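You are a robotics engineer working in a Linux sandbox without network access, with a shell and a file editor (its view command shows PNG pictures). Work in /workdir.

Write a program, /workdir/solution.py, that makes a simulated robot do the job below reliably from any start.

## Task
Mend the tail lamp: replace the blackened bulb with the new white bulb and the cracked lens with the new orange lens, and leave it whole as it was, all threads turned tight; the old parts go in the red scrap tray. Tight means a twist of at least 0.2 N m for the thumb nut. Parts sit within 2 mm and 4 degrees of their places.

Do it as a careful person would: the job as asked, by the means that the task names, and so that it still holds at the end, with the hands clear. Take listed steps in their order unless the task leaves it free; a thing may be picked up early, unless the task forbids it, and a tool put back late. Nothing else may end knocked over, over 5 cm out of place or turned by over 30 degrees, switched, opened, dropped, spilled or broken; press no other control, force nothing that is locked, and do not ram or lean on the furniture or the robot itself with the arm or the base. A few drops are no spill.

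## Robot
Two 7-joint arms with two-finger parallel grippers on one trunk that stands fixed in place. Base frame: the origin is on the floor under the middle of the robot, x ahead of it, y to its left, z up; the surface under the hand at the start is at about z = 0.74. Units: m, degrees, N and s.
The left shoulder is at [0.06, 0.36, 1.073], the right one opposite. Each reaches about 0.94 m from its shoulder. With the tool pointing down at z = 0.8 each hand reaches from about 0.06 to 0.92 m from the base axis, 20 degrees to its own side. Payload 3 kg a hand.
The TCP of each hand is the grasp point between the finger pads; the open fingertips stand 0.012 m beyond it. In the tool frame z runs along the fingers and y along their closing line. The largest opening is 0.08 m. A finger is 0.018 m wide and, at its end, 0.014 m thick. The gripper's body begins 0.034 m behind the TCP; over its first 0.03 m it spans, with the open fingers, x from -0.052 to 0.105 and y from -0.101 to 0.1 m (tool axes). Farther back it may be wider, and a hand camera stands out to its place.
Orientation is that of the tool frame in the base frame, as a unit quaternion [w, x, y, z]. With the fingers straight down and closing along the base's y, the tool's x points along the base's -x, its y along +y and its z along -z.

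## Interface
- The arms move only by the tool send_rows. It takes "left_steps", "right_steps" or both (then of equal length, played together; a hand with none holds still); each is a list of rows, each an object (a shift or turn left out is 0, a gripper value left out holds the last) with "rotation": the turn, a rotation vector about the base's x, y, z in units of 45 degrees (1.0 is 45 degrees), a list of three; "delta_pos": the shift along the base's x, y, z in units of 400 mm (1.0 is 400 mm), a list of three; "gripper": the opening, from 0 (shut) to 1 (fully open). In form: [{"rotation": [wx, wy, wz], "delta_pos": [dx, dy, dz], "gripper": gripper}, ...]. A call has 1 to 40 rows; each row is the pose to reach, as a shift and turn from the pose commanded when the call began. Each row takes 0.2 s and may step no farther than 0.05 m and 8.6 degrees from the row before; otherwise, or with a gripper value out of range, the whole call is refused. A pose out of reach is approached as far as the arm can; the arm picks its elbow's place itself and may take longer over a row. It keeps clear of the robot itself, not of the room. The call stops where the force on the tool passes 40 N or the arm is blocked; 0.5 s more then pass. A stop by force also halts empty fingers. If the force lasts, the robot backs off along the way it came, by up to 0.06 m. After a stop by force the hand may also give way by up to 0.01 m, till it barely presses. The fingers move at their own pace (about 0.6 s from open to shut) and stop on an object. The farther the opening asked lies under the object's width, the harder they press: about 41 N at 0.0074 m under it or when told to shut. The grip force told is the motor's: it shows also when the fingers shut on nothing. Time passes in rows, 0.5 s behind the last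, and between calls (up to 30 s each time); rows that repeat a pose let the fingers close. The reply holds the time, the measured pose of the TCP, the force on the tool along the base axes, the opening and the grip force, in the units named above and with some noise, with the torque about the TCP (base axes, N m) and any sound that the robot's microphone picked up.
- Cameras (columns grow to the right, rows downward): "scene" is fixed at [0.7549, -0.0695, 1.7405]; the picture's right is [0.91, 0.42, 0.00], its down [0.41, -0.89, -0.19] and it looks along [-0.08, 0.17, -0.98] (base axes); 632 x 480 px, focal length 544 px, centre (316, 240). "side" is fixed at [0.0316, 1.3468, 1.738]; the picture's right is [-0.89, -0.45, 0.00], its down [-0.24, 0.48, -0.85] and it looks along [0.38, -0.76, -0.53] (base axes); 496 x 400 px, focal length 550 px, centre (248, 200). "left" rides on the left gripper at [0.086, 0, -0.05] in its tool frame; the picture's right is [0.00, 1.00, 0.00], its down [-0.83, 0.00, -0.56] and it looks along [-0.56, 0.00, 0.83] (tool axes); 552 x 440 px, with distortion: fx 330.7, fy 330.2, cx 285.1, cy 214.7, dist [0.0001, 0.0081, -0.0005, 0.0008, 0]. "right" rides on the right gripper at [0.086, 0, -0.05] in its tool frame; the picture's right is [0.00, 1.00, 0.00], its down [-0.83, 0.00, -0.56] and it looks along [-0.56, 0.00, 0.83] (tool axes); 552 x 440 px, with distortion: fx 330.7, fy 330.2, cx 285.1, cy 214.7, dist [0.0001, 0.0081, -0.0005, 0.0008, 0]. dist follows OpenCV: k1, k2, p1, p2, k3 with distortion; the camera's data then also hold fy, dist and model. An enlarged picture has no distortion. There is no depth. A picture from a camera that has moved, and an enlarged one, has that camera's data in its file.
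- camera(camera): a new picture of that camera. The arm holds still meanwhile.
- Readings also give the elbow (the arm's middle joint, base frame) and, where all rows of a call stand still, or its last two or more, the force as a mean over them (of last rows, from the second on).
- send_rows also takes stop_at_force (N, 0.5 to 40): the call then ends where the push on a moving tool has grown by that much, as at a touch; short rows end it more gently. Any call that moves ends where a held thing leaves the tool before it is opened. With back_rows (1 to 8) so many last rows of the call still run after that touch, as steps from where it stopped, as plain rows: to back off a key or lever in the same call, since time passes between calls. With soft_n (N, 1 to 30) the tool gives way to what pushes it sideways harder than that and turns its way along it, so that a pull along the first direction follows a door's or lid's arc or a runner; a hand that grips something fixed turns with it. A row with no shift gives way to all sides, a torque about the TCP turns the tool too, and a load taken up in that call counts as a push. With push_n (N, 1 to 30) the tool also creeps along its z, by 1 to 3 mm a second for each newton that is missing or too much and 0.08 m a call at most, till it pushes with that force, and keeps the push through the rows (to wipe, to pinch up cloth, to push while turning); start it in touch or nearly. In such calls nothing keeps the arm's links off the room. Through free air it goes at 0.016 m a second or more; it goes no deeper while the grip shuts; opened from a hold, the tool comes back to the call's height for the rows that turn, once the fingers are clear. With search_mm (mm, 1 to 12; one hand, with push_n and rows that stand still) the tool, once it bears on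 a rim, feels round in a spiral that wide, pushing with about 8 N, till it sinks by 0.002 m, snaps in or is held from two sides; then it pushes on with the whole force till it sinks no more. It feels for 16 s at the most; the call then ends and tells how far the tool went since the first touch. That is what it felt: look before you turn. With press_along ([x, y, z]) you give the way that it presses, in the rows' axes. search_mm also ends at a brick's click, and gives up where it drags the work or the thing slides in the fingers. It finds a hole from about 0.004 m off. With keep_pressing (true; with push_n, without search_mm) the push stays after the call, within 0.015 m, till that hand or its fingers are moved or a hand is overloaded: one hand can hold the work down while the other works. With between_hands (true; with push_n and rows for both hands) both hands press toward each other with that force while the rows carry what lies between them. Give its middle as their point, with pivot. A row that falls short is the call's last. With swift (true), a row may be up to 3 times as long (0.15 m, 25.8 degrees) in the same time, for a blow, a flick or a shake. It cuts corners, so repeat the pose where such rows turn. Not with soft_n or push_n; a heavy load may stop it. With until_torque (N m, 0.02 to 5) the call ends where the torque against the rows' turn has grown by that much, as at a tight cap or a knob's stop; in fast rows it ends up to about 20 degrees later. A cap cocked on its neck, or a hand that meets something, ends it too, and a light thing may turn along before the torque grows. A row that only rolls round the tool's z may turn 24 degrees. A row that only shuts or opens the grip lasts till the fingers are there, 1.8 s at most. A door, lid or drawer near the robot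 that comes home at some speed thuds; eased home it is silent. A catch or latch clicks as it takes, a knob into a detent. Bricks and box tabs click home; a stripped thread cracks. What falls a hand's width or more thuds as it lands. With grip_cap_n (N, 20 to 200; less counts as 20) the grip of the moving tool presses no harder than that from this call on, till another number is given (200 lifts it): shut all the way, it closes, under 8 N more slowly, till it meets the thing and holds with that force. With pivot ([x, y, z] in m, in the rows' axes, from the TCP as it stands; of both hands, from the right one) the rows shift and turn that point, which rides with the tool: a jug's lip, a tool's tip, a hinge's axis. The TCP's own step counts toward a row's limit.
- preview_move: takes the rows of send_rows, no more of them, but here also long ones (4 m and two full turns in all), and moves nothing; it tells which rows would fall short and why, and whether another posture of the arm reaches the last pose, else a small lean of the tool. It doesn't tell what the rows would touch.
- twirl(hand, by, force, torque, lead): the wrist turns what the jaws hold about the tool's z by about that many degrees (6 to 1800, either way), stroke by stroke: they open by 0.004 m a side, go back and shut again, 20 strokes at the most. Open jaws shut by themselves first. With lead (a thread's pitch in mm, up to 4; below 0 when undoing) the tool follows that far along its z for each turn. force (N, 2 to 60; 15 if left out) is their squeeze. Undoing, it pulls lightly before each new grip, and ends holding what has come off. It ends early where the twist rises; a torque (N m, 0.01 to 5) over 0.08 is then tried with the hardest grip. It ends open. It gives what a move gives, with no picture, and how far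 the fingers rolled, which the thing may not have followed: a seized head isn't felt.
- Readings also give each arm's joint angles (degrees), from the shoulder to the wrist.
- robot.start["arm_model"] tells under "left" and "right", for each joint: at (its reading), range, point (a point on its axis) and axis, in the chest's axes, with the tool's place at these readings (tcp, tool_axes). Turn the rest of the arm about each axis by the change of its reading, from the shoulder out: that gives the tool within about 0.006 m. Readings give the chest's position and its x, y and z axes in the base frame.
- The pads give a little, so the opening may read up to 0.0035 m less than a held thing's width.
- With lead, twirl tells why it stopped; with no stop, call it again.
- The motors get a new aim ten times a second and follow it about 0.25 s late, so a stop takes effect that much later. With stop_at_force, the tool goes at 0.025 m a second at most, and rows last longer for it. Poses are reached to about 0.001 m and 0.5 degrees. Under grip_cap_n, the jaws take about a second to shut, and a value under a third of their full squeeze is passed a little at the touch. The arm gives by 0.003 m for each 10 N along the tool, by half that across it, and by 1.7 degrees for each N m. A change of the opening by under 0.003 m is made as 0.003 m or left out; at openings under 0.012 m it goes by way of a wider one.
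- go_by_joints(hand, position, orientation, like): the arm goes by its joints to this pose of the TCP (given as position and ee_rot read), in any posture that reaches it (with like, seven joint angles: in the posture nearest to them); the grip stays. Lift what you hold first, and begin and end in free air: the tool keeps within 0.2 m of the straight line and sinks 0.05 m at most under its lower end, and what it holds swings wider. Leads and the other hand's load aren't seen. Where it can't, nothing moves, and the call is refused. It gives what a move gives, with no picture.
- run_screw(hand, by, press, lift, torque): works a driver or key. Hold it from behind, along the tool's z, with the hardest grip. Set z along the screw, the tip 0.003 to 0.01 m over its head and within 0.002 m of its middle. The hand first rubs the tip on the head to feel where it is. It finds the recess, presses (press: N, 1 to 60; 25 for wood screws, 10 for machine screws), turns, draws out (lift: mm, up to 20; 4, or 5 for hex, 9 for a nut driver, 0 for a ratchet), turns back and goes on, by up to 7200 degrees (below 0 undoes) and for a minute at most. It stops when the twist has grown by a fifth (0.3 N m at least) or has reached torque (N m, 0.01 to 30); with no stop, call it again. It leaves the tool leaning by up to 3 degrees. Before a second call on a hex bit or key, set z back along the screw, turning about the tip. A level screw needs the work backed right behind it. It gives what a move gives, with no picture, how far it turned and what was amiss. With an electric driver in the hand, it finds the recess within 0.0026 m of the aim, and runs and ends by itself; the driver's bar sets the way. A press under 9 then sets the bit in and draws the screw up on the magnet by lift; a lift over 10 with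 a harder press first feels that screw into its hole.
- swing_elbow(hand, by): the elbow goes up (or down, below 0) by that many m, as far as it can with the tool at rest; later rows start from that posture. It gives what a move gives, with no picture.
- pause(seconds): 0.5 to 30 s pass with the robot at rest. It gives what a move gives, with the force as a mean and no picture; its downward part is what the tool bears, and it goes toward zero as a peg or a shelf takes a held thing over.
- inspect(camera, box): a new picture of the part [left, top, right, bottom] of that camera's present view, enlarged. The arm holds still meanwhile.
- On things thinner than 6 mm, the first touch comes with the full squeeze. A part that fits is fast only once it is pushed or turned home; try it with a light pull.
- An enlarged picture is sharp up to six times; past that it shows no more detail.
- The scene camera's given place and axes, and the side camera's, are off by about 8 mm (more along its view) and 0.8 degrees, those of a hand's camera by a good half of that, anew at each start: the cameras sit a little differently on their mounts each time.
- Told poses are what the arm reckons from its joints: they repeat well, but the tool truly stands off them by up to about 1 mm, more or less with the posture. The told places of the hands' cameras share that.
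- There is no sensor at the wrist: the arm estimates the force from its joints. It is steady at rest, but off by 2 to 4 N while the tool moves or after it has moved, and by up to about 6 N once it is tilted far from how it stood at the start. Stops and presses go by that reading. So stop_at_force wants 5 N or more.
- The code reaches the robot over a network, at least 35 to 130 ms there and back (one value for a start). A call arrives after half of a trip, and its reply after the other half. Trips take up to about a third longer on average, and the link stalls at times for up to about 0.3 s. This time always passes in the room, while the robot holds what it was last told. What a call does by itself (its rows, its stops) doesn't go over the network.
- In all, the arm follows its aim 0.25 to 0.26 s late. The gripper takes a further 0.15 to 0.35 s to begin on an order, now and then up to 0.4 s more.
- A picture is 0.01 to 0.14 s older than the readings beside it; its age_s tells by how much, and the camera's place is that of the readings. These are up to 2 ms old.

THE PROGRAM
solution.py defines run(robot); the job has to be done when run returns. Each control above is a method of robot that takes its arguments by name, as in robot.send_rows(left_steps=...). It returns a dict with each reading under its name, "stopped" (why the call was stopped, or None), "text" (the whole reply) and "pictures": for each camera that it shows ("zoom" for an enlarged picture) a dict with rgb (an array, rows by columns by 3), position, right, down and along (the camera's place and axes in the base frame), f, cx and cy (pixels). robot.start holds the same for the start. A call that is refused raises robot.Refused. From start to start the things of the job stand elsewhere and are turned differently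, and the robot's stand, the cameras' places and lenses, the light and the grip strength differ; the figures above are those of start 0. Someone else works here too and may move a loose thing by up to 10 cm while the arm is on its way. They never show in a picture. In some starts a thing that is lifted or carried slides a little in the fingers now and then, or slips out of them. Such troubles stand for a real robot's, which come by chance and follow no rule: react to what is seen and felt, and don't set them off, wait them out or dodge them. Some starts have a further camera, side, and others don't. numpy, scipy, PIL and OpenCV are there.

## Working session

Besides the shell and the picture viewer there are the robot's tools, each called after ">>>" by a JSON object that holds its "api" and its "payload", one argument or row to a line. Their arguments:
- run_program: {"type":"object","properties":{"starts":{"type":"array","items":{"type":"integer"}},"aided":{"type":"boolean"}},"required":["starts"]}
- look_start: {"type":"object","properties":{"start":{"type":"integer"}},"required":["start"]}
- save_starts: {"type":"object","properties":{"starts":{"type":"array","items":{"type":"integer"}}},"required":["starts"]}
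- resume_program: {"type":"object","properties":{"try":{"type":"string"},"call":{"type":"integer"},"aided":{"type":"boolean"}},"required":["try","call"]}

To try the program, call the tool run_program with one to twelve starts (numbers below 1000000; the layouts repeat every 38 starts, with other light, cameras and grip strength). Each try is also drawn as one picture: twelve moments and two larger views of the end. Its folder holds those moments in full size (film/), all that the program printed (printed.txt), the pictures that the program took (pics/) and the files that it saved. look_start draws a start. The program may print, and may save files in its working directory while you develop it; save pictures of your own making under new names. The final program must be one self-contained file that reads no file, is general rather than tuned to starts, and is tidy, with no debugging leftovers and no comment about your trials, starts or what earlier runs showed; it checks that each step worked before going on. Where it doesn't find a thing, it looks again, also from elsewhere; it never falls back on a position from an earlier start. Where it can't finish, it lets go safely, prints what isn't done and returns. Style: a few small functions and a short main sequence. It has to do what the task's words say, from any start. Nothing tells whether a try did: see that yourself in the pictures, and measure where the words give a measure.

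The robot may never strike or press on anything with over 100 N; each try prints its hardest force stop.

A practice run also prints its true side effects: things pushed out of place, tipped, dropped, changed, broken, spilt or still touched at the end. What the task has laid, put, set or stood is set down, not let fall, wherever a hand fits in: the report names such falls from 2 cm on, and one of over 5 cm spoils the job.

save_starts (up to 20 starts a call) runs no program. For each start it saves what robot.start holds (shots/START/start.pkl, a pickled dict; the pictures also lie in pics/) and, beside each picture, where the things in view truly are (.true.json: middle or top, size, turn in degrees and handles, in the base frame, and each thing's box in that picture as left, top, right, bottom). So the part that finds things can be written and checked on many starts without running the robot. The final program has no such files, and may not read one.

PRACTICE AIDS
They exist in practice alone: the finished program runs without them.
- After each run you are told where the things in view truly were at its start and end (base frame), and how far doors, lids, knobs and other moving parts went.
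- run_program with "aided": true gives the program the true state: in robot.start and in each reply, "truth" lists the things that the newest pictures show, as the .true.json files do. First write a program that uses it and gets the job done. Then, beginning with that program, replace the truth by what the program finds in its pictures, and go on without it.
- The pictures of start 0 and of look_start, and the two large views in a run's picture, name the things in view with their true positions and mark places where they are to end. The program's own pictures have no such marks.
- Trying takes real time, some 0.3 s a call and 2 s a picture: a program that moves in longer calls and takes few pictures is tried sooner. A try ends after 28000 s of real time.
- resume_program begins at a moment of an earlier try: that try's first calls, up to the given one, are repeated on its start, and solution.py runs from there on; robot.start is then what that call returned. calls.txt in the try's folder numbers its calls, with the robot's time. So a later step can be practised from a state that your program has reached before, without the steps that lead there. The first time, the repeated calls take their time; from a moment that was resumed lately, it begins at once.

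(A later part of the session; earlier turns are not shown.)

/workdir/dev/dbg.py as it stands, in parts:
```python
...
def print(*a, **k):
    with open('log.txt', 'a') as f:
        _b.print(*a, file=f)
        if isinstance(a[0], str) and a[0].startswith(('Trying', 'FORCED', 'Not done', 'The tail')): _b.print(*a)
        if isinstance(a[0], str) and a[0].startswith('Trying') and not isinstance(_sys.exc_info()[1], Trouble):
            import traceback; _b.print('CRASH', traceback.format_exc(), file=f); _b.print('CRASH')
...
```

>>> {"api": "run_program", "payload": {
  "starts": [2283,2286,2289,2292,2295,2298,2301,2304,2307,2310],
  "aided": true
}}

```text
start 2283: the program ran to its end; ended at 1087 s after 647 calls; force stops 0; side effects: none; picture: runs/068_start2283/film.png
truly, at the start (base frame, m): tail lamp body middle [0.631, 0.15, 0.766], turned -152.0 degrees; orange lens middle [0.744, 0.328, 0.76], turned 5.0 degrees; red lens middle [0.631, 0.15, 0.782], turned -152.0 degrees; white lens middle [0.576, 0.122, 0.782], turned -152.0 degrees; chrome bezel middle [0.631, 0.15, 0.773], turned -152.0 degrees; white bulb middle [0.534, 0.477, 0.751], turned -25.0 degrees; thumb nut middle [0.725, 0.199, 0.786], turned -152.0 degrees; thumb nut middle [0.537, 0.101, 0.786], turned -152.0 degrees; cracked lens middle [0.686, 0.179, 0.782], turned -152.0 degrees; red scrap tray inside top [0.62, -0.105, 0.744], turned -90.0 degrees; red scrap tray middle [0.62, -0.105, 0.755], turned -90.0 degrees; drilled block middle [0.64, 0.485, 0.749], turned -90.0 degrees
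truly, at the end (base frame, m): tail lamp body middle [0.554, 0.135, 0.766], turned -91.0 degrees; orange lens middle [0.744, 0.328, 0.76], turned 5.0 degrees; red lens middle [0.554, 0.135, 0.782], turned -91.0 degrees; white lens middle [0.553, 0.073, 0.782], turned -91.0 degrees; chrome bezel middle [0.554, 0.135, 0.773], turned -91.0 degrees; white bulb middle [0.534, 0.477, 0.751], turned -25.0 degrees; thumb nut middle [0.465, 0.325, 0.747], turned -157.0 degrees; thumb nut middle [0.552, 0.029, 0.786], turned -91.0 degrees; cracked lens middle [0.555, 0.196, 0.782], turned -90.0 degrees; red scrap tray inside top [0.62, -0.105, 0.744], turned -90.0 degrees; drilled block middle [0.64, 0.485, 0.749], turned -90.0 degrees
recovered 8 of 8

start 2286: the program ran to its end; ended at 407 s after 215 calls; force stops 0; side effects: none; picture: runs/068_start2286/film.png
truly, at the start (base frame, m): tail lamp body middle [0.764, 0.05, 0.766], turned -129.0 degrees; orange lens middle [0.686, 0.327, 0.76], turned -125.0 degrees; red lens middle [0.764, 0.05, 0.782], turned -129.0 degrees; white lens middle [0.725, 0.002, 0.782], turned -129.0 degrees; chrome bezel middle [0.764, 0.05, 0.773], turned -129.0 degrees; white bulb middle [0.64, 0.228, 0.751], turned -173.0 degrees; thumb nut middle [0.83, 0.133, 0.786], turned -129.0 degrees; thumb nut middle [0.697, -0.032, 0.786], turned -129.0 degrees; cracked lens middle [0.803, 0.099, 0.782], turned -129.0 degrees; red scrap tray inside top [0.77, -0.205, 0.744], turned -90.0 degrees; drilled block middle [0.79, 0.385, 0.749], turned -90.0 degrees; red scrap tray middle [0.77, -0.205, 0.755], turned -90.0 degrees
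truly, at the end (base frame, m): tail lamp body middle [0.676, -0.01, 0.766], turned -114.0 degrees; orange lens middle [0.686, 0.327, 0.76], turned -125.0 degrees; red lens middle [0.676, -0.01, 0.782], turned -114.0 degrees; white lens middle [0.651, -0.067, 0.782], turned -114.0 degrees; chrome bezel middle [0.676, -0.01, 0.773], turned -114.0 degrees; white bulb middle [0.64, 0.228, 0.751], turned -173.0 degrees; thumb nut middle [0.729, 0.075, 0.789], turned -72.0 degrees; thumb nut middle [0.633, -0.107, 0.786], turned -114.0 degrees; cracked lens middle [0.701, 0.046, 0.782], turned -117.0 degrees; red scrap tray inside top [0.77, -0.205, 0.744], turned -90.0 degrees
recovered 1 of 2

start 2289: the program ran to its end; ended at 748 s after 429 calls; force stops 0; side effects: none; picture: runs/068_start2289/film.png
truly, at the start (base frame, m): tail lamp body middle [0.639, 0.144, 0.766], turned -83.0 degrees; orange lens middle [0.492, 0.248, 0.76], turned -142.0 degrees; red lens middle [0.639, 0.144, 0.782], turned -83.0 degrees; white lens middle [0.647, 0.082, 0.782], turned -83.0 degrees; chrome bezel middle [0.639, 0.144, 0.773], turned -83.0 degrees; white bulb middle [0.753, 0.231, 0.751], turned 73.0 degrees; thumb nut middle [0.625, 0.249, 0.786], turned -83.0 degrees; thumb nut middle [0.652, 0.039, 0.786], turned -83.0 degrees; cracked lens middle [0.631, 0.205, 0.782], turned -83.0 degrees; red scrap tray inside top [0.67, -0.155, 0.744], turned -90.0 degrees; red scrap tray middle [0.67, -0.155, 0.755], turned -90.0 degrees; drilled block middle [0.69, 0.435, 0.749], turned -90.0 degrees
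truly, at the end (base frame, m): tail lamp body middle [0.577, 0.147, 0.766], turned -82.0 degrees; orange lens middle [0.525, 0.354, 0.76], turned 168.0 degrees; red lens middle [0.578, 0.147, 0.782], turned -82.0 degrees; white lens middle [0.586, 0.087, 0.782], turned -83.0 degrees; chrome bezel middle [0.578, 0.147, 0.773], turned -82.0 degrees; white bulb middle [0.753, 0.231, 0.751], turned 73.0 degrees; thumb nut middle [0.562, 0.252, 0.786], turned -82.0 degrees; thumb nut middle [0.542, -0.11, 0.752], turned -90.0 degrees; cracked lens middle [0.569, 0.209, 0.782], turned -82.0 degrees; red scrap tray inside top [0.675, -0.165, 0.744], turned -89.0 degrees; drilled block middle [0.69, 0.435, 0.749], turned -90.0 degrees
recovered 2 of 3

start 2292: the program ran to its end; ended at 1304 s after 777 calls; force stops 0; side effects: none; picture: runs/068_start2292/film.png
truly, at the start (base frame, m): tail lamp body middle [0.766, 0.123, 0.766], turned -106.0 degrees; orange lens middle [0.612, 0.244, 0.76], turned 151.0 degrees; red lens middle [0.766, 0.123, 0.782], turned -106.0 degrees; white lens middle [0.749, 0.063, 0.782], turned -106.0 degrees; chrome bezel middle [0.766, 0.123, 0.773], turned -106.0 degrees; white bulb middle [0.567, 0.153, 0.751], turned -133.0 degrees; thumb nut middle [0.796, 0.225, 0.786], turned -106.0 degrees; thumb nut middle [0.737, 0.021, 0.786], turned -106.0 degrees; cracked lens middle [0.784, 0.182, 0.782], turned -106.0 degrees; red scrap tray inside top [0.72, -0.205, 0.744], turned -90.0 degrees; red scrap tray middle [0.72, -0.205, 0.755], turned -90.0 degrees; drilled block middle [0.74, 0.385, 0.749], turned -90.0 degrees
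truly, at the end (base frame, m): tail lamp body middle [0.639, 0.05, 0.766], turned -110.0 degrees; orange lens middle [0.612, 0.244, 0.76], turned 151.0 degrees; red lens middle [0.64, 0.05, 0.782], turned -109.0 degrees; white lens middle [0.619, -0.008, 0.782], turned -110.0 degrees; chrome bezel middle [0.64, 0.05, 0.773], turned -109.0 degrees; white bulb middle [0.567, 0.153, 0.751], turned -133.0 degrees; thumb nut middle [0.675, 0.15, 0.786], turned -110.0 degrees; thumb nut middle [0.6, 0.445, 0.747], turned -113.0 degrees; cracked lens middle [0.66, 0.109, 0.782], turned -110.0 degrees; red scrap tray inside top [0.72, -0.205, 0.744], turned -90.0 degrees; drilled block middle [0.74, 0.385, 0.749], turned -90.0 degrees
recovered 8 of 8

start 2295: the program ran to its end; ended at 1512 s after 901 calls; force stops 0; side effects: none; picture: runs/068_start2295/film.png
truly, at the start (base frame, m): tail lamp body middle [0.713, 0.055, 0.766], turned -26.0 degrees; orange lens middle [0.735, 0.2, 0.76], turned 34.0 degrees; red lens middle [0.713, 0.055, 0.782], turned -26.0 degrees; white lens middle [0.769, 0.027, 0.782], turned -26.0 degrees; chrome bezel middle [0.713, 0.055, 0.773], turned -26.0 degrees; white bulb middle [0.926, 0.31, 0.751], turned 107.0 degrees; thumb nut middle [0.618, 0.101, 0.786], turned -26.0 degrees; thumb nut middle [0.809, 0.008, 0.786], turned -26.0 degrees; cracked lens middle [0.657, 0.082, 0.782], turned -26.0 degrees; red scrap tray inside top [0.77, -0.155, 0.744], turned -90.0 degrees; red scrap tray middle [0.77, -0.155, 0.755], turned -90.0 degrees; drilled block middle [0.79, 0.435, 0.749], turned -90.0 degrees
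truly, at the end (base frame, m): tail lamp body middle [0.638, 0.102, 0.766], turned -67.0 degrees; orange lens middle [0.691, 0.34, 0.76], turned 114.0 degrees; red lens middle [0.639, 0.102, 0.782], turned -67.0 degrees; white lens middle [0.663, 0.046, 0.782], turned -67.0 degrees; chrome bezel middle [0.638, 0.102, 0.773], turned -67.0 degrees; white bulb middle [0.926, 0.31, 0.751], turned 107.0 degrees; thumb nut middle [0.597, 0.199, 0.786], turned -67.0 degrees; thumb nut middle [0.661, 0.505, 0.747], turned -92.0 degrees; cracked lens middle [0.614, 0.159, 0.782], turned -67.0 degrees; red scrap tray inside top [0.768, -0.163, 0.744], turned -91.0 degrees
recovered 8 of 8

start 2298: the program ran to its end; ended at 452 s after 253 calls; force stops 0; side effects: none; picture: runs/068_start2298/film.png
truly, at the start (base frame, m): tail lamp body middle [0.706, 0.232, 0.766], turned -152.0 degrees; orange lens middle [0.945, 0.364, 0.76], turned 135.0 degrees; red lens middle [0.706, 0.232, 0.782], turned -152.0 degrees; white lens middle [0.651, 0.203, 0.782], turned -152.0 degrees; chrome bezel middle [0.706, 0.232, 0.773], turned -152.0 degrees; white bulb middle [0.659, 0.5, 0.751], turned -69.0 degrees; thumb nut middle [0.8, 0.281, 0.786], turned -152.0 degrees; thumb nut middle [0.612, 0.183, 0.786], turned -152.0 degrees; cracked lens middle [0.761, 0.261, 0.782], turned -152.0 degrees; red scrap tray inside top [0.77, -0.105, 0.744], turned -90.0 degrees; red scrap tray middle [0.77, -0.105, 0.755], turned -90.0 degrees
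truly, at the end (base frame, m): tail lamp body middle [0.6, 0.115, 0.766], turned -91.0 degrees; orange lens middle [0.945, 0.364, 0.76], turned 135.0 degrees; red lens middle [0.6, 0.116, 0.782], turned -91.0 degrees; white lens middle [0.599, 0.053, 0.782], turned -91.0 degrees; chrome bezel middle [0.6, 0.115, 0.773], turned -91.0 degrees; white bulb middle [0.659, 0.5, 0.751], turned -69.0 degrees; thumb nut middle [0.583, 0.203, 0.79], turned -159.0 degrees; thumb nut middle [0.598, 0.009, 0.786], turned -91.0 degrees; cracked lens middle [0.601, 0.177, 0.782], turned -93.0 degrees; red scrap tray inside top [0.77, -0.105, 0.744], turned -90.0 degrees
recovered 2 of 3

start 2301: the program ran to its end; ended at 525 s after 279 calls; force stops 0; side effects: none; picture: runs/068_start2301/film.png
truly, at the start (base frame, m): tail lamp body middle [0.751, 0.0, 0.766], turned -136.0 degrees; orange lens middle [0.611, 0.2, 0.76], turned 108.0 degrees; red lens middle [0.751, 0.0, 0.782], turned -136.0 degrees; white lens middle [0.706, -0.043, 0.782], turned -136.0 degrees; chrome bezel middle [0.751, 0.0, 0.773], turned -136.0 degrees; white bulb middle [0.747, 0.149, 0.751], turned -125.0 degrees; thumb nut middle [0.827, 0.074, 0.786], turned -136.0 degrees; thumb nut middle [0.674, -0.073, 0.786], turned -136.0 degrees; cracked lens middle [0.795, 0.043, 0.782], turned -136.0 degrees; red scrap tray inside top [0.72, -0.255, 0.744], turned -90.0 degrees; red scrap tray middle [0.72, -0.255, 0.755], turned -90.0 degrees; drilled block middle [0.74, 0.335, 0.749], turned -90.0 degrees
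truly, at the end (base frame, m): tail lamp body middle [0.678, -0.014, 0.766], turned -115.0 degrees; orange lens middle [0.611, 0.2, 0.76], turned 108.0 degrees; red lens middle [0.678, -0.014, 0.782], turned -115.0 degrees; white lens middle [0.652, -0.07, 0.782], turned -115.0 degrees; chrome bezel middle [0.678, -0.014, 0.773], turned -115.0 degrees; white bulb middle [0.62, 0.329, 0.751], turned -125.0 degrees; thumb nut middle [0.697, 0.079, 0.786], turned 87.0 degrees; thumb nut middle [0.633, -0.11, 0.786], turned -115.0 degrees; cracked lens middle [0.704, 0.042, 0.782], turned -116.0 degrees; red scrap tray inside top [0.72, -0.255, 0.744], turned -90.0 degrees
recovered 1 of 2

start 2304: the program ran to its end; ended at 521 s after 277 calls; force stops 0; side effects: lamp nut1 on the floor; picture: runs/068_start2304/film.png
truly, at the start (base frame, m): tail lamp body middle [0.742, -0.057, 0.766], turned -89.0 degrees; orange lens middle [0.652, 0.222, 0.76], turned 116.0 degrees; red lens middle [0.742, -0.057, 0.782], turned -89.0 degrees; white lens middle [0.744, -0.119, 0.782], turned -89.0 degrees; chrome bezel middle [0.742, -0.057, 0.773], turned -89.0 degrees; white bulb middle [0.738, 0.161, 0.751], turned -11.0 degrees; thumb nut middle [0.74, 0.049, 0.786], turned -89.0 degrees; thumb nut middle [0.745, -0.163, 0.786], turned -89.0 degrees; cracked lens middle [0.741, 0.005, 0.782], turned -89.0 degrees; red scrap tray inside top [0.77, -0.305, 0.744], turned -90.0 degrees; drilled block middle [0.79, 0.285, 0.749], turned -90.0 degrees; red scrap tray middle [0.77, -0.305, 0.755], turned -90.0 degrees
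truly, at the end (base frame, m): tail lamp body middle [0.685, -0.029, 0.766], turned -113.0 degrees; orange lens middle [0.652, 0.222, 0.76], turned 116.0 degrees; red lens middle [0.685, -0.028, 0.782], turned -113.0 degrees; white lens middle [0.66, -0.086, 0.782], turned -113.0 degrees; chrome bezel middle [0.685, -0.029, 0.773], turned -113.0 degrees; white bulb middle [0.738, 0.161, 0.751], turned -11.0 degrees; thumb nut middle [0.726, 0.069, 0.786], turned -113.0 degrees; thumb nut middle [-0.477, -0.691, 0.007], turned -66.0 degrees; cracked lens middle [0.709, 0.029, 0.782], turned -113.0 degrees; red scrap tray inside top [0.77, -0.305, 0.744], turned -90.0 degrees
recovered 0 of 1

start 2307: the program ran to its end; ended at 1046 s after 605 calls; force stops 0; side effects: lamp nut1 on the floor; picture: runs/068_start2307/film.png
truly, at the start (base frame, m): tail lamp body middle [0.74, 0.033, 0.766], turned -111.0 degrees; orange lens middle [0.874, 0.206, 0.76], turned 154.0 degrees; red lens middle [0.74, 0.033, 0.782], turned -111.0 degrees; white lens middle [0.718, -0.025, 0.782], turned -111.0 degrees; chrome bezel middle [0.74, 0.033, 0.773], turned -111.0 degrees; white bulb middle [0.7, 0.268, 0.751], turned 24.0 degrees; thumb nut middle [0.777, 0.133, 0.786], turned -111.0 degrees; thumb nut middle [0.703, -0.066, 0.786], turned -111.0 degrees; cracked lens middle [0.762, 0.091, 0.782], turned -111.0 degrees; red scrap tray inside top [0.82, -0.205, 0.744], turned -90.0 degrees; red scrap tray middle [0.82, -0.205, 0.755], turned -90.0 degrees; drilled block middle [0.84, 0.385, 0.749], turned -90.0 degrees
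truly, at the end (base frame, m): tail lamp body middle [0.668, 0.02, 0.766], turned -99.0 degrees; orange lens middle [0.874, 0.206, 0.76], turned 154.0 degrees; red lens middle [0.669, 0.019, 0.782], turned -99.0 degrees; white lens middle [0.66, -0.042, 0.782], turned -99.0 degrees; chrome bezel middle [0.669, 0.02, 0.773], turned -98.0 degrees; white bulb middle [0.7, 0.268, 0.751], turned 24.0 degrees; thumb nut middle [0.684, 0.124, 0.786], turned -99.0 degrees; thumb nut middle [0.236, -0.129, 0.007], turned 53.0 degrees; cracked lens middle [0.677, 0.081, 0.782], turned -99.0 degrees; red scrap tray inside top [0.82, -0.205, 0.744], turned -90.0 degrees
recovered 3 of 4

start 2310: the program ran to its end; ended at 676 s after 420 calls; force stops 0; side effects: none; picture: runs/068_start2310/film.png
truly, at the start (base frame, m): tail lamp body middle [0.775, 0.119, 0.766], turned -55.0 degrees; orange lens middle [0.616, 0.217, 0.76], turned 158.0 degrees; red lens middle [0.775, 0.12, 0.782], turned -55.0 degrees; white lens middle [0.811, 0.068, 0.782], turned -55.0 degrees; chrome bezel middle [0.775, 0.12, 0.773], turned -55.0 degrees; white bulb middle [0.697, 0.323, 0.751], turned 52.0 degrees; thumb nut middle [0.715, 0.207, 0.786], turned -55.0 degrees; thumb nut middle [0.836, 0.032, 0.786], turned -55.0 degrees; cracked lens middle [0.74, 0.171, 0.782], turned -55.0 degrees; red scrap tray inside top [0.77, -0.155, 0.744], turned -90.0 degrees; red scrap tray middle [0.77, -0.155, 0.755], turned -90.0 degrees; drilled block middle [0.79, 0.435, 0.749], turned -90.0 degrees
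truly, at the end (base frame, m): tail lamp body middle [0.638, 0.059, 0.766], turned -105.0 degrees; orange lens middle [0.616, 0.295, 0.76], turned 137.0 degrees; red lens middle [0.638, 0.06, 0.782], turned -105.0 degrees; white lens middle [0.622, 0.0, 0.782], turned -106.0 degrees; chrome bezel middle [0.638, 0.059, 0.773], turned -105.0 degrees; white bulb middle [0.697, 0.323, 0.751], turned 52.0 degrees; thumb nut middle [0.68, 0.144, 0.786], turned -128.0 degrees; thumb nut middle [0.61, -0.043, 0.786], turned -105.0 degrees; cracked lens middle [0.655, 0.119, 0.782], turned -106.0 degrees; red scrap tray inside top [0.77, -0.155, 0.744], turned -90.0 degrees
recovered 3 of 4
```

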